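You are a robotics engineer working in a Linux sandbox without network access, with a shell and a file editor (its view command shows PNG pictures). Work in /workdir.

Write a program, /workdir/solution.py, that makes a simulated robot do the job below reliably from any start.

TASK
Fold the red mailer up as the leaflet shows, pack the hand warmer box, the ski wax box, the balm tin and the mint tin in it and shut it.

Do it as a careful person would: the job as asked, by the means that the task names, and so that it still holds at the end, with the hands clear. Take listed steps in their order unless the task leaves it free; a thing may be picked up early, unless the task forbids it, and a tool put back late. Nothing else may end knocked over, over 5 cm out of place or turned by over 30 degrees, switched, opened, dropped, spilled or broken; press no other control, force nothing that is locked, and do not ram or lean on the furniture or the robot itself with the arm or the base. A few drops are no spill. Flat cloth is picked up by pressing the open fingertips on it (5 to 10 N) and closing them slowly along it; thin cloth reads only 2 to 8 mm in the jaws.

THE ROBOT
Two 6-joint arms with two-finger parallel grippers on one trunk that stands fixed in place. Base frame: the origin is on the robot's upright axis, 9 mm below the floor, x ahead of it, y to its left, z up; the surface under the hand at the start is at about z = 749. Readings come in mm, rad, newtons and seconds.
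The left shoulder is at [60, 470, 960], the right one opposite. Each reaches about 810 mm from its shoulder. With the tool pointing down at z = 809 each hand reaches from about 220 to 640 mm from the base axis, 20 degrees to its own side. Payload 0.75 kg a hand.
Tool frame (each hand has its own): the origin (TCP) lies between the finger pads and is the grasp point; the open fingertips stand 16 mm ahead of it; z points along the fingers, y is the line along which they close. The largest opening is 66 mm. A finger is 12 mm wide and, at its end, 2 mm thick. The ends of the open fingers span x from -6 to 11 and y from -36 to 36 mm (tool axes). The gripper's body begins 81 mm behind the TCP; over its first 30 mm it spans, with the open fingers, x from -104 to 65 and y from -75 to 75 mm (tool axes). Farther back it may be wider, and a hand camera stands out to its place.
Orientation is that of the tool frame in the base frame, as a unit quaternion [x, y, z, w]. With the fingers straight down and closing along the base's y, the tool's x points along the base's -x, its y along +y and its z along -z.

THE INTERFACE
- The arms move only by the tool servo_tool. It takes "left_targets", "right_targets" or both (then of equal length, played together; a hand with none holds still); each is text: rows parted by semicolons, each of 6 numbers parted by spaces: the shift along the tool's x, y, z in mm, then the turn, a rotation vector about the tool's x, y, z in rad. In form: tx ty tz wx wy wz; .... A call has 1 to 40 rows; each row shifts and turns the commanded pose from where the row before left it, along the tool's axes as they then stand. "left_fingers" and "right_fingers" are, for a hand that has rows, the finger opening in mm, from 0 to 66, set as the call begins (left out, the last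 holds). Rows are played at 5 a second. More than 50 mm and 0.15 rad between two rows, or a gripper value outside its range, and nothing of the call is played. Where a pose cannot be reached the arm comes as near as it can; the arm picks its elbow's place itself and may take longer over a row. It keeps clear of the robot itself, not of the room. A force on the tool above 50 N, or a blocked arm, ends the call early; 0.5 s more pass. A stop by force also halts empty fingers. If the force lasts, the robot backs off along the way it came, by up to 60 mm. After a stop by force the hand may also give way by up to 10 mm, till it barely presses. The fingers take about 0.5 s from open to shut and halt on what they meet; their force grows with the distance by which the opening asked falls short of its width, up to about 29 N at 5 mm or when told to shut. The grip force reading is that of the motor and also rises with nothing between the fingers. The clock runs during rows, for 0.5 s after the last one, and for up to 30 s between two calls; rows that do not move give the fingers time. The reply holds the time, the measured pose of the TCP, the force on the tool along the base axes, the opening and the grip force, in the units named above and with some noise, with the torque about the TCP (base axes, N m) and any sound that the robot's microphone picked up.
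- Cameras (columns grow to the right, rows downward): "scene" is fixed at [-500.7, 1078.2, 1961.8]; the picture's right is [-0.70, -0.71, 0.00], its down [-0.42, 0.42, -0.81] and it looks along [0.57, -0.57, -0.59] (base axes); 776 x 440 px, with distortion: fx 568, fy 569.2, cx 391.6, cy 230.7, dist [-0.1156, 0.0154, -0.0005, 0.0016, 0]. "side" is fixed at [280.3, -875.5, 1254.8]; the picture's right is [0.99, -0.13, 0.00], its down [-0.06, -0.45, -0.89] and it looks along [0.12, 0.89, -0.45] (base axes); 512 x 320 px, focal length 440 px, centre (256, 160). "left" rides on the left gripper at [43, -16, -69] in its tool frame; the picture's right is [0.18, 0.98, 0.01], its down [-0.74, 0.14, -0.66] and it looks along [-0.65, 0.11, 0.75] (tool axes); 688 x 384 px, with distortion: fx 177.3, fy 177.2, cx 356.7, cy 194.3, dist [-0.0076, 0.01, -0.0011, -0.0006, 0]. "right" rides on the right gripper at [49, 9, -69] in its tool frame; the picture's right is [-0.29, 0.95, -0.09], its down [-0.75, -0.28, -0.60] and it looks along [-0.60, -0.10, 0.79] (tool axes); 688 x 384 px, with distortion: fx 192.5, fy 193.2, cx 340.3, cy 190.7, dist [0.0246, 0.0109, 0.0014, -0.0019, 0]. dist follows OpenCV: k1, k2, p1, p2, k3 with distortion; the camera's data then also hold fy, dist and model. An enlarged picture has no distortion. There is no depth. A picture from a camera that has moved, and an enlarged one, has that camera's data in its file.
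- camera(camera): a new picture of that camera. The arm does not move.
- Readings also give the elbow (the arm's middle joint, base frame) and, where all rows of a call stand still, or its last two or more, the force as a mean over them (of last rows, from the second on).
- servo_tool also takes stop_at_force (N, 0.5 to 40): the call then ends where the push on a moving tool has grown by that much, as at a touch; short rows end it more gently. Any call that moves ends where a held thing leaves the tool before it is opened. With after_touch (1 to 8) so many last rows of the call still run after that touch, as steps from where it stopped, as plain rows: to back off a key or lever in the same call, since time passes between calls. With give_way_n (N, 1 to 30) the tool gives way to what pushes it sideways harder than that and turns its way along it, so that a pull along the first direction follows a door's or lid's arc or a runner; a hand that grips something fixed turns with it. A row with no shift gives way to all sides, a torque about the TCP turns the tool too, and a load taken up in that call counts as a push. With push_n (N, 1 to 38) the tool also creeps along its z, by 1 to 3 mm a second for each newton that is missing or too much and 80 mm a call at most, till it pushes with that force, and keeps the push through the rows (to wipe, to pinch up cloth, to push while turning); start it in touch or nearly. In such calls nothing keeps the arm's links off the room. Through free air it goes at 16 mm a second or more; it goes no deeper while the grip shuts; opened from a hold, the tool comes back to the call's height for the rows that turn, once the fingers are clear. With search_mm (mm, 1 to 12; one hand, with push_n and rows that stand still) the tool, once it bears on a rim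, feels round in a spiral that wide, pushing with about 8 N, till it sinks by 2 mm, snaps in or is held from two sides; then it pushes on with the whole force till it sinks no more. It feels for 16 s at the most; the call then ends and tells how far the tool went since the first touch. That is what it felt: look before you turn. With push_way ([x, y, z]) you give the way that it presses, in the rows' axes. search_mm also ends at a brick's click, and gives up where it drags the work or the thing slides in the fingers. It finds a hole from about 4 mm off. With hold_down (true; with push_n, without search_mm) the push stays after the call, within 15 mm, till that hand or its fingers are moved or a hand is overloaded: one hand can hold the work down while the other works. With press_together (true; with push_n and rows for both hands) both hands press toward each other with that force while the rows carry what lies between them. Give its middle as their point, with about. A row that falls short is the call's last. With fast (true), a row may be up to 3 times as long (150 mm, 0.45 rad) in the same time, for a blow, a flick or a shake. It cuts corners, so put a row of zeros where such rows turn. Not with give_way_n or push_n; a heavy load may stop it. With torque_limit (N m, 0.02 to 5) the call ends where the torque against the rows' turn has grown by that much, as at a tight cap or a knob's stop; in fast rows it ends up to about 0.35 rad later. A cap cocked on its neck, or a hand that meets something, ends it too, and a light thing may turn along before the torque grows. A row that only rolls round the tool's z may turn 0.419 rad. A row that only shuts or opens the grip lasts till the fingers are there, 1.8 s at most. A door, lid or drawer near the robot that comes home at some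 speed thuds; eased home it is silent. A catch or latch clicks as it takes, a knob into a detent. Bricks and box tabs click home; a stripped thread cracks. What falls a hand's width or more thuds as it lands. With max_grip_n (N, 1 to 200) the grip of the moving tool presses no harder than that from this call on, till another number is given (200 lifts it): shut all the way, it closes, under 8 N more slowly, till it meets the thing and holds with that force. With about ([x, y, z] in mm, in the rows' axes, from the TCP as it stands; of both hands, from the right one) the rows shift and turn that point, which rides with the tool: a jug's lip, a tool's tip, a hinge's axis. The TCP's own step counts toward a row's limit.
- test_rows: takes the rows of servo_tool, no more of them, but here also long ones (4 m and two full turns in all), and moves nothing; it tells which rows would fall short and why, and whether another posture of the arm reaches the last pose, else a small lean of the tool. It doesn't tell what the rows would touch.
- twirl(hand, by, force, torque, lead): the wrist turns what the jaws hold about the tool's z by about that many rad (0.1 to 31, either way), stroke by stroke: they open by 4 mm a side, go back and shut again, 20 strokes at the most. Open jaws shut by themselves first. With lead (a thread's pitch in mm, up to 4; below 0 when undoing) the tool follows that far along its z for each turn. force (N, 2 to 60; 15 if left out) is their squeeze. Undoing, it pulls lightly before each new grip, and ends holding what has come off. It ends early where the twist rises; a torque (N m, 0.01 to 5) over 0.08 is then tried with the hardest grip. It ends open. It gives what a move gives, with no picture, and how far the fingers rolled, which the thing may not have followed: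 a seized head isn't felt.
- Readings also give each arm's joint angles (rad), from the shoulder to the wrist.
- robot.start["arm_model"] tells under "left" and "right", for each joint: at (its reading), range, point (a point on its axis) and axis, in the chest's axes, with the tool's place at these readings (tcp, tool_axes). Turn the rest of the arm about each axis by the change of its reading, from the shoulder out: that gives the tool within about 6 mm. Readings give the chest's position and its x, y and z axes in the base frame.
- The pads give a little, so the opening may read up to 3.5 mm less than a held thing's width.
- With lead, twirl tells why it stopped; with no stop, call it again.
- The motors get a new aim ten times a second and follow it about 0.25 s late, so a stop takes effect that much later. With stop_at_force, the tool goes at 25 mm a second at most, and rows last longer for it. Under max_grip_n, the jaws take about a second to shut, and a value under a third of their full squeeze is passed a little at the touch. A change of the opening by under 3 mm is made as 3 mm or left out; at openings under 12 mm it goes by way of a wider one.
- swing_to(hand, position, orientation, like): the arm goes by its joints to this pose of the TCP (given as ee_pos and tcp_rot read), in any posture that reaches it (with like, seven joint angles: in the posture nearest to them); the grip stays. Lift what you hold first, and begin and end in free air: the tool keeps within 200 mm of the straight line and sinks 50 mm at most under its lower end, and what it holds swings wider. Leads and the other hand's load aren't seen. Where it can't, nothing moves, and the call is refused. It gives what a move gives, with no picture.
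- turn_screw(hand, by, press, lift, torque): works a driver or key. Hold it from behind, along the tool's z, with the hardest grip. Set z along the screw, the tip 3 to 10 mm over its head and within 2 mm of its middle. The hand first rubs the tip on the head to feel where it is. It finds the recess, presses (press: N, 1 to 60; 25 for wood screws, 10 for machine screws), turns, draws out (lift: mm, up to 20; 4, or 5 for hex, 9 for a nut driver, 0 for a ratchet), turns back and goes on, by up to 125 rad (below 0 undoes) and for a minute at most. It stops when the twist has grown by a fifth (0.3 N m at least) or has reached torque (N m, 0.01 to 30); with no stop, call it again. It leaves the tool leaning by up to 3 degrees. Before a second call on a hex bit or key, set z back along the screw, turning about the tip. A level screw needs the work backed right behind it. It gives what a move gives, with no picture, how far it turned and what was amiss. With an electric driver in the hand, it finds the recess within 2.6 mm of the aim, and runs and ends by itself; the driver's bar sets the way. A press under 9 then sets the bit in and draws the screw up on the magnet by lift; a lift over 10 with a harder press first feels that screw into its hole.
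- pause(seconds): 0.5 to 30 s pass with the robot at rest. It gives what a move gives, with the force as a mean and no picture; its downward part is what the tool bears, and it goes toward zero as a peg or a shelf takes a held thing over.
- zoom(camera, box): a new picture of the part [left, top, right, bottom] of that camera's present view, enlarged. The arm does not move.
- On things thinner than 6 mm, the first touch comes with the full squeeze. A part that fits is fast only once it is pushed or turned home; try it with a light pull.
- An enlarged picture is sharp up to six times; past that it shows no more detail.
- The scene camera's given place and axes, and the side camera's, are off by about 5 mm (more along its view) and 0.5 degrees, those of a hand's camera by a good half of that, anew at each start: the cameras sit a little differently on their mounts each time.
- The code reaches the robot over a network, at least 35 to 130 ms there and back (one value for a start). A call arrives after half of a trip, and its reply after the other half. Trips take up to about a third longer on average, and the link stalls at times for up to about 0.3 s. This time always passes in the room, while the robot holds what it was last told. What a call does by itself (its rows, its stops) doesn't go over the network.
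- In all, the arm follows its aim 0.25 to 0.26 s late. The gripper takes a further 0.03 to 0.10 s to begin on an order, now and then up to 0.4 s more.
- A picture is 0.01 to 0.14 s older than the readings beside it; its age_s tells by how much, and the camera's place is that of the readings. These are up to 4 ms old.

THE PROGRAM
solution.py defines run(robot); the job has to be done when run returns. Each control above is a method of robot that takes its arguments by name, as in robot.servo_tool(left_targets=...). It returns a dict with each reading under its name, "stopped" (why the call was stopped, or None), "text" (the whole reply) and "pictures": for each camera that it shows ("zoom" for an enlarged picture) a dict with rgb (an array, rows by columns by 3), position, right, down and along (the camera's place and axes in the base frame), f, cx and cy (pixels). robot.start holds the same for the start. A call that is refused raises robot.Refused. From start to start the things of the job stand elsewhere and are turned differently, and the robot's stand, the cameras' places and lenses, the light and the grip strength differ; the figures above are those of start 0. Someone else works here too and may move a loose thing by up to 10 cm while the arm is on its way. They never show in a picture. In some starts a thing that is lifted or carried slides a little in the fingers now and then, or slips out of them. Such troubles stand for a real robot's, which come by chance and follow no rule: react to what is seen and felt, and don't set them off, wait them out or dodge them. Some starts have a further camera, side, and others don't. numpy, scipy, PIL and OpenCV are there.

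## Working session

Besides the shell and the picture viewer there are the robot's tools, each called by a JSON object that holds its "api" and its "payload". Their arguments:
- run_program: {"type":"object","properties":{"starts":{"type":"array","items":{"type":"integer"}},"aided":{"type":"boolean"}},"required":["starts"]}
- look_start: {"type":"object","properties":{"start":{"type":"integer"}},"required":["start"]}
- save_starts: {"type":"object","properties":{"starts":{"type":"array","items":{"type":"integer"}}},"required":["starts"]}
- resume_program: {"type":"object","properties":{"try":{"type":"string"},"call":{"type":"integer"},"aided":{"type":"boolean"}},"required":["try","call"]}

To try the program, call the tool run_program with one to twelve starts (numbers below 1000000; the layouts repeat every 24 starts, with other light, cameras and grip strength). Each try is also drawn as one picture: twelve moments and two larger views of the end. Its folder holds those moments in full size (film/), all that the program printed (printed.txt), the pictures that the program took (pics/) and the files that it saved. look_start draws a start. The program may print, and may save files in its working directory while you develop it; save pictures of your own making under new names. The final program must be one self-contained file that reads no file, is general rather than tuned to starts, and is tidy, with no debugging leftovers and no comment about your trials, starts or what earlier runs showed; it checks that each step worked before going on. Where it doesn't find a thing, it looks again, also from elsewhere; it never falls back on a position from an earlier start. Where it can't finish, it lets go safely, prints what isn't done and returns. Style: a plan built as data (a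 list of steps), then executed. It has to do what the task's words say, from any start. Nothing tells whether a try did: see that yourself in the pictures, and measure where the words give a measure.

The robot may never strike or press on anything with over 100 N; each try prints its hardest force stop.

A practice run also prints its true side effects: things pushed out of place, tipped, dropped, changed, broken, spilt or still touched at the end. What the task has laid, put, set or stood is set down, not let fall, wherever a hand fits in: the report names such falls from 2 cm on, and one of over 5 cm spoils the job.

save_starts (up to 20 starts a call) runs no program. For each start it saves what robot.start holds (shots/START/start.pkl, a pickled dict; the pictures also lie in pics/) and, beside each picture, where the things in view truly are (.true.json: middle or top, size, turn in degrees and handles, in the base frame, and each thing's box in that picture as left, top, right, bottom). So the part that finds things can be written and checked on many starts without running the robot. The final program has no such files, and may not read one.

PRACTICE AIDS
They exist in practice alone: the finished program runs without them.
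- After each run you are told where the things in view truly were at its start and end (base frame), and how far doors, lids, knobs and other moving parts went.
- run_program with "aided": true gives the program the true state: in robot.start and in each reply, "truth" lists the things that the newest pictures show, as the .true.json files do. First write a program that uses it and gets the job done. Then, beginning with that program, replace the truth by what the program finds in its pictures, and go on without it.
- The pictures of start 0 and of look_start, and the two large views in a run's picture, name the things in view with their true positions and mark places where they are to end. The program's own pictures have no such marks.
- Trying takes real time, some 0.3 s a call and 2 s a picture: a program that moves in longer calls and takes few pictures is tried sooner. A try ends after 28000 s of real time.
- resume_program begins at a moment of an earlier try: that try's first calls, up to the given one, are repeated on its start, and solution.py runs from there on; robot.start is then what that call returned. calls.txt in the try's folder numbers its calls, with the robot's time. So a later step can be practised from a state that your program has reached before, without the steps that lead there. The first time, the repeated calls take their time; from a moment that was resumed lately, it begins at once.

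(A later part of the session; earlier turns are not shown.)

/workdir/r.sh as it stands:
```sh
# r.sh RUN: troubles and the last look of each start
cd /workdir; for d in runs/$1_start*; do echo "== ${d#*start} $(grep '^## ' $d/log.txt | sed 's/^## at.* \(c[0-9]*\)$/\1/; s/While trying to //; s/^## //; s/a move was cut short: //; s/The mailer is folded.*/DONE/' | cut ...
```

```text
truly, parts that move: red mailer left outer wall turns from 90 (shut) to 0 (open) degrees: -0 at the start, -0 to 90.4 on the way, 89.5 at the end; red mailer left wall top turns from 90 (shut) to 0 (open) degrees: -0 at the start, -0 to 99.4 on the way, 94.8 at the end; red mailer left front ear turns from 90 (shut) to 0 (open) degrees: -0 at the start, -22.2 to 149.4 on the way, 89.4 at the end; red mailer left inner wall turns from 90 (shut) to 0 (open) degrees: -0 at the start, -0 to 110 on the way, 84.5 at the end; red mailer left back ear turns from 90 (shut) to 0 (open) degrees: 0 at the start, -1.2 to 130.5 on the way, 89.5 at the end; red mailer right back ear turns from 90 (shut) to 0 (open) degrees: 0 at the start, -0.7 to 133.2 on the way, 89.4 at the end; red mailer right wall top turns from 90 (shut) to 0 (open) degrees: -0 at the start, -0 to 107.4 on the way, 89.2 at the end; red mailer front wall turns from 90 (shut) to 0 (open) degrees: 0 at the start, 0 to 145.9 on the way, 89.3 at the end

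start 40: the program ran to its end; ended at 1627 s after 930 calls; force stops 0; side effects: none; picture: runs/089_start40/film.png
truly, at the start (base frame, mm): red mailer middle [315.0, -32.0, 733.0], turned -66.0 degrees; hand warmer box middle [335.0, 385.0, 740.0], turned -29.0 degrees; red mailer inside top [319.0, -31.0, 735.0], turned -66.0 degrees; ski wax box middle [444.0, -364.0, 741.0], turned -51.0 degrees; balm tin middle [597.0, -126.0, 740.0], turned -103.0 degrees; mint tin middle [362.0, 194.0, 740.0], turned 164.0 degrees; red mailer right outer wall middle [365.0, -144.0, 733.0], turned to -0.0 degrees (shut 90.0, open 0.0); red mailer right front ear middle [289.0, -167.0, 733.0], turned to -0.0 degrees (shut 90.0, open 0.0); red mailer right wall top middle [379.0, -173.0, 733.0], turned to -0.0 degrees (shut 90.0, open 0.0); red mailer right back ear middle [433.0, -102.0, 733.0], turned to 0.0 degrees (shut 90.0, open 0.0); red mailer front wall middle [242.0, -65.0, 733.0], turned to 0.0 degrees (shut 90.0, open 0.0); red mailer right inner wall middle [392.0, -202.0, 733.0], turned to -0.0 degrees (shut 90.0, open 0.0); red mailer back wall middle [389.0, 1.0, 733.0], turned to -0.0 degrees (shut 90.0, open 0.0); red mailer left back ear middle [341.0, 103.0, 733.0], turned to 0.0 degrees (shut 90.0, open 0.0); red mailer left inner wall middle [239.0, 138.0, 733.0], turned to -0.0 degrees (shut 90.0, open 0.0); red mailer left wall top middle [252.0, 109.0, 733.0], turned to -0.0 degrees (shut 90.0, open 0.0)
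truly, at the end (base frame, mm): red mailer middle [412.0, -23.0, 733.0], turned -102.0 degrees; hand warmer box middle [423.0, 6.0, 743.0], turned 168.0 degrees; red mailer inside top [416.0, -24.0, 735.0], turned -102.0 degrees; ski wax box middle [411.0, -58.0, 744.0], turned 168.0 degrees; balm tin middle [424.0, 2.0, 761.0], turned -5.0 degrees; mint tin middle [413.0, -58.0, 762.0], turned 169.0 degrees; leaflet middle [636.0, 346.0, 864.0], turned -102.0 degrees; red mailer right wall top middle [394.0, -111.0, 792.0], turned to 81.4 degrees (shut 90.0, open 0.0); red mailer right outer wall middle [393.0, -114.0, 762.0], turned to 89.6 degrees (shut 90.0, open 0.0); red mailer right front ear middle [365.0, -105.0, 761.0], turned to 89.4 degrees (shut 90.0, open 0.0); red mailer right inner wall middle [395.0, -107.0, 764.0], turned to 97.8 degrees (shut 90.0, open 0.0); red mailer right back ear middle [422.0, -117.0, 760.0], turned to 89.5 degrees (shut 90.0, open 0.0); red mailer right lid wing middle [397.0, -104.0, 768.0], turned to 88.9 degrees (shut 90.0, open 0.0); red mailer left wall top middle [431.0, 66.0, 791.0], turned to 90.5 degrees (shut 90.0, open 0.0); red mailer left front ear middle [402.0, 71.0, 761.0], turned to 89.4 degrees (shut 90.0, open 0.0); red mailer left outer wall middle [432.0, 69.0, 762.0], turned to 89.5 degrees (shut 90.0, open 0.0)
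truly, parts that move: red mailer right outer wall turns from 90 (shut) to 0 (open) degrees: -0 at the start, -0.3 to 90.4 on the way, 89.6 at the end; red mailer right front ear turns from 90 (shut) to 0 (open) degrees: -0 at the start, -24.1 to 146.7 on the way, 89.4 at the end; red mailer right wall top turns from 90 (shut) to 0 (open) degrees: -0 at the start, -0 to 98.2 on the way, 81.4 at the end; red mailer right back ear turns from 90 (shut) to 0 (open) degrees: 0 at the start, -0.4 to 131.4 on the way, 89.5 at the end; red mailer front wall turns from 90 (shut) to 0 (open) degrees: 0 at the start, -0.1 to 146.3 on the way, 89.1 at the end; red mailer right inner wall turns from 90 (shut) to 0 (open) degrees: -0 at the start, -0 to 108.5 on the way, 97.8 at the end; red mailer back wall turns from 90 (shut) to 0 (open) degrees: -0 at the start, -0.2 to 135.9 on the way, 91.3 at the end; red mailer left back ear turns from 90 (shut) to 0 (open) degrees: 0 at the start, -1.4 to 124.2 on the way, 89.4 at the end

start 41: the program ran to its end; ended at 1800 s after 968 calls; force stops 0; side effects: none; picture: runs/089_start41/film.png
truly, at the start (base frame, mm): red mailer middle [439.0, -74.0, 734.0], turned 72.0 degrees; hand warmer box middle [593.0, -220.0, 741.0], turned 1.0 degrees; red mailer inside top [435.0, -73.0, 736.0], turned 72.0 degrees; ski wax box middle [282.0, 259.0, 741.0], turned 1.0 degrees; balm tin middle [476.0, 229.0, 741.0], turned 48.0 degrees; mint tin middle [459.0, -424.0, 742.0], turned -70.0 degrees; red mailer right lid wing middle [318.0, 73.0, 734.0], turned to 0.0 degrees (shut 90.0, open 0.0); red mailer right back ear middle [398.0, 57.0, 734.0], turned to 0.0 degrees (shut 90.0, open 0.0); red mailer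 left wall top middle [392.0, -222.0, 734.0], turned to -0.0 degrees (shut 90.0, open 0.0); red mailer left outer wall middle [402.0, -191.0, 734.0], turned to -0.0 degrees (shut 90.0, open 0.0); red mailer left inner wall middle [382.0, -252.0, 734.0], turned to -0.0 degrees (shut 90.0, open 0.0); red mailer left back ear middle [329.0, -157.0, 734.0], turned to 0.0 degrees (shut 90.0, open 0.0); red mailer lid middle [287.0, -26.0, 734.0], turned to -0.0 degrees (shut 90.0, open 0.0); red mailer back wall middle [362.0, -50.0, 734.0], turned to -0.0 degrees (shut 90.0, open 0.0); red mailer left front ear middle [480.0, -205.0, 734.0], turned to -0.0 degrees (shut 90.0, open 0.0); red mailer right outer wall middle [476.0, 42.0, 734.0], turned to -0.0 degrees (shut 90.0, open 0.0)
truly, at the end (base frame, mm): red mailer middle [392.0, -17.0, 734.0], turned -96.0 degrees; hand warmer box middle [404.0, 15.0, 744.0], turned 174.0 degrees; red mailer inside top [396.0, -17.0, 736.0], turned -96.0 degrees; ski wax box middle [396.0, -46.0, 744.0], turned -4.0 degrees; balm tin middle [402.0, 13.0, 761.0], turned -68.0 degrees; mint tin middle [398.0, -48.0, 762.0], turned -5.0 degrees; red mailer tuck flap middle [443.0, -22.0, 916.0], turned to 19.8 degrees (shut 90.0, open 0.0); red mailer left lid wing middle [435.0, 64.0, 844.0], turned to 83.7 degrees (shut 90.0, open 0.0); red mailer left wall top middle [401.0, 73.0, 792.0], turned to 92.2 degrees (shut 90.0, open 0.0); red mailer lid middle [447.0, -22.0, 842.0], turned to -3.0 degrees (shut 90.0, open 0.0); red mailer left front ear middle [372.0, 76.0, 762.0], turned to 89.4 degrees (shut 90.0, open 0.0); red mailer left inner wall middle [401.0, 69.0, 764.0], turned to 87.1 degrees (shut 90.0, open 0.0);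 red mailer left outer wall middle [401.0, 76.0, 764.0], turned to 89.5 degrees (shut 90.0, open 0.0); red mailer front wall middle [340.0, -11.0, 763.0], turned to 89.4 degrees (shut 90.0, open 0.0); red mailer left back ear middle [430.0, 70.0, 762.0], turned to 89.4 degrees (shut 90.0, open 0.0); red mailer back wall middle [444.0, -22.0, 763.0], turned to 89.3 degrees (shut 90.0, open 0.0)
truly, parts that move: red mailer right lid wing turns from 90 (shut) to 0 (open) degrees: 0 at the start, 0 to 1.4 on the way, 1.3 at the end; red mailer right back ear turns from 90 (shut) to 0 (open) degrees: 0 at the start, -2.4 to 134.3 on the way, 89.4 at the end; red mailer left wall top turns from 90 (shut) to 0 (open) degrees: -0 at the start, -0 to 99.1 on the way, 92.2 at the end; red mailer left outer wall turns from 90 (shut) to 0 (open) degrees: -0 at the start, -3.3 to 90.4 on the way, 89.5 at the end; red mailer left inner wall turns from 90 (shut) to 0 (open) degrees: -0 at the start, -0.7 to 108.7 on the way, 87.1 at the end; red mailer left back ear turns from 90 (shut) to 0 (open) degrees: 0 at the start, 0 to 141.5 on the way, 89.4 at the end; red mailer lid turns from 90 (shut) to 0 (open) degrees: -0 at the start, -3 to 0.7 on the way, -3 at the end; red mailer back wall turns from 90 (shut) to 0 (open) degrees: -0 at the start, -0.2 to 136.7 on the way, 89.3 at the end

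start 45: the program ran to its end; ended at 1784 s after 975 calls; force stops 0; side effects: none; picture: runs/089_start45/film.png
truly, at the start (base frame, mm): red mailer middle [491.0, -148.0, 738.0], turned 90.0 degrees; hand warmer box middle [374.0, -428.0, 746.0], turned 107.0 degrees; red mailer inside top [487.0, -148.0, 740.0], turned 90.0 degrees; ski wax box middle [422.0, 155.0, 746.0], turned 58.0 degrees; balm tin middle [612.0, 227.0, 746.0], turned -142.0 degrees; mint tin middle [511.0, -485.0, 745.0], turned -179.0 degrees; red mailer right lid wing middle [331.0, -45.0, 738.0], turned to 0.0 degrees (shut 90.0, open 0.0); red mailer right back ear middle [411.0, -36.0, 738.0], turned to 0.0 degrees (shut 90.0, open 0.0); red mailer right inner wall middle [490.0, 39.0, 738.0], turned to -0.0 degrees (shut 90.0, open 0.0); red mailer right wall top middle [490.0, 7.0, 738.0], turned to -0.0 degrees (shut 90.0, open 0.0); red mailer right outer wall middle [490.0, -25.0, 738.0], turned to -0.0 degrees (shut 90.0, open 0.0); red mailer lid middle [332.0, -149.0, 738.0], turned to -0.0 degrees (shut 90.0, open 0.0); red mailer back wall middle [410.0, -148.0, 738.0], turned to -0.0 degrees (shut 90.0, open 0.0); red mailer left back ear middle [413.0, -260.0, 738.0], turned to 0.0 degrees (shut 90.0, open 0.0); red mailer tuck flap middle [256.0, -149.0, 738.0], turned to -0.0 degrees (shut 90.0, open 0.0); red mailer left inner wall middle [492.0, -334.0, 738.0], turned to -0.0 degrees (shut 90.0, open 0.0)
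truly, at the end (base frame, mm): red mailer middle [435.0, -31.0, 738.0], turned -114.0 degrees; hand warmer box middle [451.0, -8.0, 749.0], turned 155.0 degrees; red mailer inside top [439.0, -33.0, 740.0], turned -114.0 degrees; ski wax box middle [430.0, -63.0, 749.0], turned 154.0 degrees; balm tin middle [450.0, -6.0, 766.0], turned 61.0 degrees; mint tin middle [428.0, -63.0, 767.0], turned -23.0 degrees; red mailer right wall top middle [399.0, -114.0, 796.0], turned to 90.0 degrees (shut 90.0, open 0.0); red mailer right outer wall middle [397.0, -117.0, 768.0], turned to 89.5 degrees (shut 90.0, open 0.0); red mailer right back ear middle [425.0, -125.0, 765.0], turned to 89.4 degrees (shut 90.0, open 0.0); red mailer right inner wall middle [400.0, -110.0, 768.0], turned to 89.3 degrees (shut 90.0, open 0.0); red mailer right lid wing middle [403.0, -107.0, 773.0], turned to 88.9 degrees (shut 90.0, open 0.0); red mailer right front ear middle [372.0, -102.0, 766.0], turned to 89.4 degrees (shut 90.0, open 0.0); red mailer left front ear middle [444.0, 63.0, 766.0], turned to 89.4 degrees (shut 90.0, open 0.0); red mailer left wall top middle [471.0, 51.0, 796.0], turned to 94.8 degrees (shut 90.0, open 0.0); red mailer lid middle [435.0, -31.0, 794.0], turned to 91.3 degrees (shut 90.0, open 0.0)
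truly, parts that move: red mailer right lid wing turns from 90 (shut) to 0 (open) degrees: 0 at the start, 0 to 110.7 on the way, 88.9 at the end; red mailer right back ear turns from 90 (shut) to 0 (open) degrees: 0 at the start, -0.7 to 132.4 on the way, 89.4 at the end; red mailer right inner wall turns from 90 (shut) to 0 (open) degrees: -0 at the start, -0.1 to 104.2 on the way, 89.3 at the end; red mailer right wall top turns from 90 (shut) to 0 (open) degrees: -0 at the start, -0.2 to 98.3 on the way, 90 at the end; red mailer right outer wall turns from 90 (shut) to 0 (open) degrees: -0 at the start, -0 to 90.5 on the way, 89.5 at the end; red mailer lid turns from 90 (shut) to 0 (open) degrees: -0 at the start, -1 to 91.4 on the way, 91.3 at the end; red mailer back wall turns from 90 (shut) to 0 (open) degrees: -0 at the start, -0.2 to 136.2 on the way, 91.3 at the end; red mailer left back ear turns from 90 (shut) to 0 (open) degrees: 0 at the start, -1.4 to 132 on the way, 89.5 at the end

start 46: the program ran to its end; ended at 1833 s after 1028 calls; force stops 0; side effects: none; picture: runs/089_start46/film.png
truly, at the start (base frame, mm): red mailer middle [445.0, -32.0, 749.0], turned 108.0 degrees; hand warmer box middle [353.0, 248.0, 756.0], turned -103.0 degrees; red mailer inside top [441.0, -34.0, 751.0], turned 108.0 degrees; ski wax box middle [617.0, -139.0, 757.0], turned 48.0 degrees; balm tin middle [431.0, 345.0, 757.0], turned 101.0 degrees; mint tin middle [356.0, -359.0, 756.0], turned -155.0 degrees; red mailer left lid wing middle [325.0, -180.0, 749.0], turned to 0.0 degrees (shut 90.0, open 0.0); red mailer left back ear middle [404.0, -164.0, 749.0], turned to 0.0 degrees (shut 90.0, open 0.0); red mailer right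 inner wall middle [387.0, 145.0, 749.0], turned to -0.0 degrees (shut 90.0, open 0.0); red mailer right wall top middle [397.0, 115.0, 749.0], turned to -0.0 degrees (shut 90.0, open 0.0); red mailer left wall top middle [493.0, -180.0, 749.0], turned to -0.0 degrees (shut 90.0, open 0.0); red mailer right outer wall middle [407.0, 84.0, 749.0], turned to -0.0 degrees (shut 90.0, open 0.0); red mailer left outer wall middle [483.0, -149.0, 749.0], turned to -0.0 degrees (shut 90.0, open 0.0); red mailer left inner wall middle [502.0, -209.0, 749.0], turned to -0.0 degrees (shut 90.0, open 0.0); red mailer lid middle [293.0, -82.0, 749.0], turned to -0.0 degrees (shut 90.0, open 0.0); red mailer back wall middle [368.0, -57.0, 749.0], turned to -0.0 degrees (shut 90.0, open 0.0)
truly, at the end (base frame, mm): red mailer middle [443.0, -50.0, 749.0], turned -106.0 degrees; hand warmer box middle [454.0, -19.0, 759.0], turned -16.0 degrees; red mailer inside top [446.0, -51.0, 751.0], turned -106.0 degrees; ski wax box middle [441.0, -82.0, 760.0], turned 164.0 degrees; balm tin middle [451.0, -22.0, 777.0], turned 163.0 degrees; mint tin middle [439.0, -81.0, 777.0], turned -15.0 degrees; red mailer right wall top middle [417.0, -136.0, 808.0], turned to 83.7 degrees (shut 90.0, open 0.0); red mailer right outer wall middle [416.0, -140.0, 779.0], turned to 89.5 degrees (shut 90.0, open 0.0); red mailer right front ear middle [389.0, -128.0, 777.0], turned to 89.4 degrees (shut 90.0, open 0.0); red mailer right inner wall middle [418.0, -133.0, 780.0], turned to 95.5 degrees (shut 90.0, open 0.0); red mailer right back ear middle [445.0, -144.0, 776.0], turned to 89.5 degrees (shut 90.0, open 0.0); red mailer right lid wing middle [420.0, -129.0, 784.0], turned to 88.9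 degrees (shut 90.0, open 0.0); red mailer lid middle [443.0, -50.0, 805.0], turned to 91.4 degrees (shut 90.0, open 0.0); leaflet middle [709.0, 280.0, 880.0], turned -93.0 degrees; red mailer front wall middle [393.0, -35.0, 778.0], turned to 89.1 degrees (shut 90.0, open 0.0); red mailer tuck flap middle [396.0, -36.0, 777.0], turned to 88.2 degrees (shut 90.0, open 0.0)
truly, parts that move: red mailer left lid wing turns from 90 (shut) to 0 (open) degrees: 0 at the start, 0 to 111.2 on the way, 88.9 at the end; red mailer left back ear turns from 90 (shut) to 0 (open) degrees: 0 at the start, -0.8 to 133.3 on the way, 89.5 at the end; red mailer right inner wall turns from 90 (shut) to 0 (open) degrees: -0 at the start, -0 to 107.9 on the way, 95.5 at the end; red mailer right wall top turns from 90 (shut) to 0 (open) degrees: -0 at the start, -0 to 103 on the way, 83.7 at the end; red mailer left wall top turns from 90 (shut) to 0 (open) degrees: -0 at the start, -0 to 103.7 on the way, 94.8 at the end; red mailer right outer wall turns from 90 (shut) to 0 (open) degrees: -0 at the start, -0 to 90.4 on the way, 89.5 at the end; red mailer left outer wall turns from 90 (shut) to 0 (open) degrees: -0 at the start, -1.9 to 90.4 on the way, 89.5 at the end; red mailer left inner wall turns from 90 (shut) to 0 (open) degrees: -0 at the start, -0 to 109.6 on the way, 84.4 at the end

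start 49: the program ran to its end; ended at 1681 s after 908 calls; force stops 0; side effects: none; picture: runs/089_start49/film.png
truly, at the start (base frame, mm): red mailer middle [377.0, 11.0, 737.0], turned -33.0 degrees; hand warmer box middle [325.0, -325.0, 743.0], turned 150.0 degrees; red mailer inside top [380.0, 15.0, 738.0], turned -33.0 degrees; ski wax box middle [301.0, -211.0, 745.0], turned -179.0 degrees; balm tin middle [607.0, 218.0, 745.0], turned 56.0 degrees; mint tin middle [453.0, 403.0, 744.0], turned 85.0 degrees; red mailer left lid wing middle [378.0, 201.0, 737.0], turned to 0.0 degrees (shut 90.0, open 0.0); red mailer left back ear middle [326.0, 139.0, 737.0], turned to 0.0 degrees (shut 90.0, open 0.0); red mailer lid middle [464.0, 145.0, 737.0], turned to -0.0 degrees (shut 90.0, open 0.0); red mailer back wall middle [421.0, 79.0, 737.0], turned to -0.0 degrees (shut 90.0, open 0.0); red mailer tuck flap middle [505.0, 208.0, 737.0], turned to -0.0 degrees (shut 90.0, open 0.0); red mailer left outer wall middle [275.0, 78.0, 737.0], turned to -0.0 degrees (shut 90.0, open 0.0); red mailer left wall top middle [247.0, 96.0, 737.0], turned to -0.0 degrees (shut 90.0, open 0.0); red mailer left inner wall middle [221.0, 113.0, 737.0], turned to -0.0 degrees (shut 90.0, open 0.0); red mailer right lid wing middle [551.0, 89.0, 737.0], turned to 0.0 degrees (shut 90.0, open 0.0); red mailer front wall middle [334.0, -56.0, 737.0], turned to 0.0 degrees (shut 90.0, open 0.0)
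truly, at the end (base frame, mm): red mailer middle [448.0, -69.0, 737.0], turned -110.0 degrees; hand warmer box middle [465.0, -44.0, 746.0], turned -20.0 degrees; red mailer inside top [452.0, -70.0, 738.0], turned -110.0 degrees; ski wax box middle [448.0, -104.0, 748.0], turned 160.0 degrees; balm tin middle [462.0, -42.0, 764.0], turned -127.0 degrees; mint tin middle [439.0, -101.0, 766.0], turned -20.0 degrees; red mailer right wall top middle [417.0, -153.0, 795.0], turned to 91.9 degrees (shut 90.0, open 0.0); red mailer right outer wall middle [416.0, -156.0, 766.0], turned to 89.5 degrees (shut 90.0, open 0.0); red mailer right back ear middle [443.0, -163.0, 764.0], turned to 89.5 degrees (shut 90.0, open 0.0); red mailer right inner wall middle [418.0, -150.0, 767.0], turned to 87.4 degrees (shut 90.0, open 0.0); red mailer right front ear middle [389.0, -143.0, 765.0], turned to 89.4 degrees (shut 90.0, open 0.0); red mailer right lid wing middle [420.0, -146.0, 771.0], turned to 88.9 degrees (shut 90.0, open 0.0); red mailer lid middle [448.0, -69.0, 793.0], turned to 91.3 degrees (shut 90.0, open 0.0); red mailer back wall middle [496.0, -86.0, 766.0], turned to 91.3 degrees (shut 90.0, open 0.0); red mailer front wall middle [399.0, -51.0, 766.0], turned to 89.1 degrees (shut 90.0, open 0.0); red mailer tuck flap middle [402.0, -52.0, 765.0], turned to 88.2 degrees (shut 90.0, open 0.0)
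truly, parts that move: red mailer left lid wing turns from 90 (shut) to 0 (open) degrees: 0 at the start, 0 to 110.8 on the way, 88.9 at the end; red mailer left back ear turns from 90 (shut) to 0 (open) degrees: 0 at the start, -1.4 to 131.9 on the way, 89.5 at the end; red mailer lid turns from 90 (shut) to 0 (open) degrees: -0 at the start, -1.6 to 91.4 on the way, 91.3 at the end; red mailer back wall turns from 90 (shut) to 0 (open) degrees: -0 at the start, -0 to 136 on the way, 91.3 at the end; red mailer tuck flap turns from 90 (shut) to 0 (open) degrees: -0 at the start, -0 to 115.9 on the way, 88.2 at the end; red mailer left outer wall turns from 90 (shut) to 0 (open) degrees: -0 at the start, -0 to 90.4 on the way, 89.5 at the end; red mailer left wall top turns from 90 (shut) to 0 (open) degrees: -0 at the start, -0 to 100 on the way, 94.9 at the end; red mailer left inner wall turns from 90 (shut) to 0 (open) degrees: -0 at the start, -0 to 108.5 on the way, 84.4 at the end

start 52: the program ran to its end; ended at 1765 s after 1015 calls; force stops 0; side effects: none; picture: runs/089_start52/film.png
truly, at the start (base frame, mm): red mailer middle [387.0, 106.0, 747.0], turned 119.0 degrees; hand warmer box middle [634.0, -131.0, 755.0], turned -110.0 degrees; red mailer inside top [384.0, 104.0, 749.0], turned 119.0 degrees; ski wax box middle [343.0, 356.0, 755.0], turned 176.0 degrees; balm tin middle [284.0, -449.0, 755.0], turned 132.0 degrees; mint tin middle [498.0, 334.0, 754.0], turned -134.0 degrees; red mailer right outer wall middle [327.0, 213.0, 747.0], turned to -0.0 degrees (shut 90.0, open 0.0); red mailer right front ear middle [401.0, 243.0, 747.0], turned to -0.0 degrees (shut 90.0, open 0.0); red mailer right wall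 top middle [311.0, 241.0, 747.0], turned to -0.0 degrees (shut 90.0, open 0.0); red mailer left lid wing middle [298.0, -62.0, 747.0], turned to 0.0 degrees (shut 90.0, open 0.0); red mailer right inner wall middle [296.0, 269.0, 747.0], turned to 0.0 degrees (shut 90.0, open 0.0); red mailer right back ear middle [263.0, 166.0, 747.0], turned to 0.0 degrees (shut 90.0, open 0.0); red mailer lid middle [248.0, 28.0, 747.0], turned to -0.0 degrees (shut 90.0, open 0.0); red mailer left back ear middle [373.0, -30.0, 747.0], turned to 0.0 degrees (shut 90.0, open 0.0); red mailer front wall middle [457.0, 146.0, 747.0], turned to 0.0 degrees (shut 90.0, open 0.0); red mailer tuck flap middle [182.0, -9.0, 747.0], turned to -0.0 degrees (shut 90.0, open 0.0)
truly, at the end (base frame, mm): red mailer middle [447.0, -57.0, 747.0], turned -110.0 degrees; hand warmer box middle [465.0, -34.0, 758.0], turned -21.0 degrees; red mailer inside top [451.0, -59.0, 749.0], turned -110.0 degrees; ski wax box middle [441.0, -90.0, 758.0], turned 159.0 degrees; balm tin middle [462.0, -33.0, 776.0], turned -149.0 degrees; mint tin middle [442.0, -90.0, 775.0], turned -20.0 degrees; red mailer right wall top middle [415.0, -142.0, 806.0], turned to 89.9 degrees (shut 90.0, open 0.0); red mailer right outer wall middle [414.0, -145.0, 777.0], turned to 89.5 degrees (shut 90.0, open 0.0); red mailer right back ear middle [442.0, -152.0, 775.0], turned to 89.4 degrees (shut 90.0, open 0.0); red mailer right inner wall middle [417.0, -138.0, 777.0], turned to 89.4 degrees (shut 90.0, open 0.0); red mailer right lid wing middle [419.0, -135.0, 782.0], turned to 88.9 degrees (shut 90.0, open 0.0); red mailer right front ear middle [388.0, -131.0, 775.0], turned to 89.4 degrees (shut 90.0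, open 0.0); red mailer lid middle [447.0, -57.0, 803.0], turned to 91.3 degrees (shut 90.0, open 0.0); red mailer back wall middle [494.0, -75.0, 777.0], turned to 91.3 degrees (shut 90.0, open 0.0); red mailer tuck flap middle [401.0, -40.0, 775.0], turned to 88.2 degrees (shut 90.0, open 0.0); red mailer front wall middle [398.0, -39.0, 776.0], turned to 89.1 degrees (shut 90.0, open 0.0)
truly, parts that move: red mailer right outer wall turns from 90 (shut) to 0 (open) degrees: -0 at the start, -0 to 90.4 on the way, 89.5 at the end; red mailer right front ear turns from 90 (shut) to 0 (open) degrees: -0 at the start, -23.7 to 146.4 on the way, 89.4 at the end; red mailer right wall top turns from 90 (shut) to 0 (open) degrees: -0 at the start, -0 to 99.2 on the way, 89.9 at the end; red mailer left lid wing turns from 90 (shut) to 0 (open) degrees: 0 at the start, 0 to 111.4 on the way, 88.9 at the end; red mailer right inner wall turns from 90 (shut) to 0 (open) degrees: 0 at the start, 0 to 101.7 on the way, 89.4 at the end; red mailer right back ear turns from 90 (shut) to 0 (open) degrees: 0 at the start, -3 to 133 on the way, 89.4 at the end; red mailer lid turns from 90 (shut) to 0 (open) degrees: -0 at the start, -2.1 to 91.4 on the way, 91.3 at the end; red mailer left back ear turns from 90 (shut) to 0 (open) degrees: 0 at the start, -1.4 to 134.2 on the way, 89.5 at the end

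start 56: the program ran to its end; ended at 1577 s after 996 calls; force stops 0; side effects: none; picture: runs/089_start56/film.png
truly, at the start (base frame, mm): red mailer middle [418.0, 45.0, 733.0], turned 154.0 degrees; hand warmer box middle [248.0, 269.0, 741.0], turned -88.0 degrees; red mailer inside top [416.0, 42.0, 735.0], turned 154.0 degrees; ski wax box middle [503.0, -327.0, 741.0], turned 179.0 degrees; balm tin middle [425.0, 207.0, 741.0], turned -140.0 degrees; mint tin middle [333.0, -374.0, 740.0], turned -142.0 degrees; red mailer tuck flap middle [314.0, -165.0, 733.0], turned to -0.0 degrees (shut 90.0, open 0.0); red mailer right outer wall middle [308.0, 100.0, 733.0], turned to -0.0 degrees (shut 90.0, open 0.0); red mailer right wall top middle [279.0, 114.0, 733.0], turned to -0.0 degrees (shut 90.0, open 0.0); red mailer right front ear middle [352.0, 166.0, 733.0], turned to -0.0 degrees (shut 90.0, open 0.0); red mailer left lid wing middle [439.0, -144.0, 733.0], turned to 0.0 degrees (shut 90.0, open 0.0); red mailer lid middle [347.0, -98.0, 733.0], turned to -0.0 degrees (shut 90.0, open 0.0); red mailer right inner wall middle [251.0, 128.0, 733.0], turned to -0.0 degrees (shut 90.0, open 0.0); red mailer right back ear middle [282.0, 24.0, 733.0], turned to 0.0 degrees (shut 90.0, open 0.0); red mailer front wall middle [454.0, 117.0, 733.0], turned to 0.0 degrees (shut 90.0, open 0.0); red mailer back wall middle [382.0, -27.0, 733.0], turned to -0.0 degrees (shut 90.0, open 0.0)
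truly, at the end (base frame, mm): red mailer middle [378.0, -91.0, 733.0], turned -101.0 degrees; hand warmer box middle [410.0, 9.0, 758.0], turned -11.0 degrees; red mailer inside top [382.0, -92.0, 735.0], turned -101.0 degrees; ski wax box middle [442.0, -409.0, 741.0], turned -180.0 degrees; balm tin middle [362.0, 490.0, 741.0], turned -120.0 degrees; mint tin middle [333.0, -374.0, 740.0], turned -142.0 degrees; red mailer right lid wing middle [411.0, -203.0, 841.0], turned to 1.2 degrees (shut 90.0, open 0.0); red mailer right wall top middle [361.0, -180.0, 791.0], turned to 92.2 degrees (shut 90.0, open 0.0); red mailer right outer wall middle [361.0, -183.0, 762.0], turned to 89.5 degrees (shut 90.0, open 0.0); red mailer right back ear middle [390.0, -185.0, 761.0], turned to 89.4 degrees (shut 90.0, open 0.0); red mailer right inner wall middle [362.0, -176.0, 763.0], turned to 87.1 degrees (shut 90.0, open 0.0); red mailer right front ear middle [333.0, -175.0, 761.0], turned to 89.4 degrees (shut 90.0, open 0.0); red mailer tuck flap middle [432.0, -102.0, 916.0], turned to 0.1 degrees (shut 90.0, open 0.0); red mailer lid middle [430.0, -101.0, 841.0], turned to -0.5 degrees (shut 90.0, open 0.0); leaflet middle [614.0, 323.0, 864.0], turned -67.0 degrees; red mailer back wall middle [429.0, -101.0, 762.0], turned to 89.5 degrees (shut 90.0, open 0.0)
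truly, parts that move: red mailer tuck flap turns from 90 (shut) to 0 (open) degrees: -0 at the start, -0 to 0.1 on the way, 0.1 at the end; red mailer right outer wall turns from 90 (shut) to 0 (open) degrees: -0 at the start, -0.1 to 90.4 on the way, 89.5 at the end; red mailer right wall top turns from 90 (shut) to 0 (open) degrees: -0 at the start, -0 to 98.9 on the way, 92.2 at the end; red mailer right front ear turns from 90 (shut) to 0 (open) degrees: -0 at the start, -23.5 to 147.2 on the way, 89.4 at the end; red mailer left lid wing turns from 90 (shut) to 0 (open) degrees: 0 at the start, 0 to 82.8 on the way, 82.8 at the end; red mailer lid turns from 90 (shut) to 0 (open) degrees: -0 at the start, -0.9 to 0.9 on the way, -0.5 at the end; red mailer right inner wall turns from 90 (shut) to 0 (open) degrees: -0 at the start, -0 to 108 on the way, 87.1 at the end; red mailer right back ear turns from 90 (shut) to 0 (open) degrees: 0 at the start, -0.9 to 132.1 on the way, 89.4 at the end
```

```bash
cd /workdir; ./r.sh 089
```

```text
== 37 pack the ski wax box: the ski wax box has been moved.;c781;DONE; | shut c1016 t1795 v141:2 cpu1 (448 -72 -113) d1,-1,0 lid=83/91 tuck=90 w+=90 w-=92/88
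== 38 DONE; | shut c890 t1598 v131:2 cpu1 (448 -58 -109) d1,0,0 lid=92 tuck=90 t+=90/81 i+=90/98 w+=90 t-=90/95 
== 39 DONE; | shut c889 t1598 v126:2 cpu1 (403 6 -89) d-1,-2,0 lid=79/86 tuck=93 w+=90 t-=90/95 w-=91/151
== 40 DONE; | shut c929 t1624 v137:2 cpu1 (416 -18 -101) d0,0,0 lid=92 tuck=90 t+=90/81 i+=90/98 w+=90 w-=92
== 41 clear the middle of the table: the hand warmer box has been moved.;c140;fold the tuck flap and the lid's wings: the mailer has no place where the arms have room.;c928;fold the tuck flap and the lid's wings: the mailer has no place where the arms have room.;c934;fold the tuck flap and the lid's wings: the mailer has no place where the arms have room.;c942;fold the tuck flap and the lid's wings: the mailer has no place where the arms have room.;c951;fold the tuck flap and the lid's wings: the mailer has no place where the arms have room.;c958;fold the tuck flap and the lid's wings: the mailer has no place where the arms have room.;c968;stop; | recover c968 t1799 v153:3 cpu4 (393 -20 -96) d0,2,0 t+=90/84 i+=90/95
== 45 shut the lid: the left arm cannot follow the move.;c847;shut the lid: the left arm cannot follow the move.;c883;DONE; | shut c974 t1781 v138:2 cpu1 (434 -33 -114) d-1,1,0 lid=92 tuck=90 w+=90 t-=90/95 w-=92/89
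== 46 fold the front wall up: there is no way to shift the mailer.;c319;DONE; | shut c1027 t1829 v157:2 cpu1 (443 -54 -107) d0,0,-1 lid=92 tuck=90 t+=90/84 i+=90/96 w+=90 w-=92
== 49 pack the balm tin: the balm tin has been moved.;c675;pack the mint tin: the mint tin has not got to its place.;c736;DONE; | shut c906 t1675 v135:2 cpu1 (445 -73 -111) d0,0,0 lid=92 tuck=90 w+=90 t-=90/95 w-=92/89
== 52 DONE; | shut c1013 t1759 v154:2 cpu1 (446 -60 -111) d1,0,-1 lid=92 tuck=90 w+=90 t-=90/95 w-=92/89
== 56 pack the hand warmer box: stopped in row 23 (left hand): the held thing left the tool.;c721;pack the hand warmer box: the hand warmer box cannot be made out.;c791;pack the hand warmer box: the hand warmer box cannot be made out.;c850;pack the hand warmer box: the hand warmer box cannot be made out.;c915;pack the hand warmer box: the left hand finds no place to look from.;c968;pack the hand warmer box: the left hand finds no place to look from.;c984;pack the hand warmer box: the left hand finds no place to look from.;c996;stop; | recover c990 t1570 v176:2 cpu1 (378 -93 -100) d1,2,1 
```

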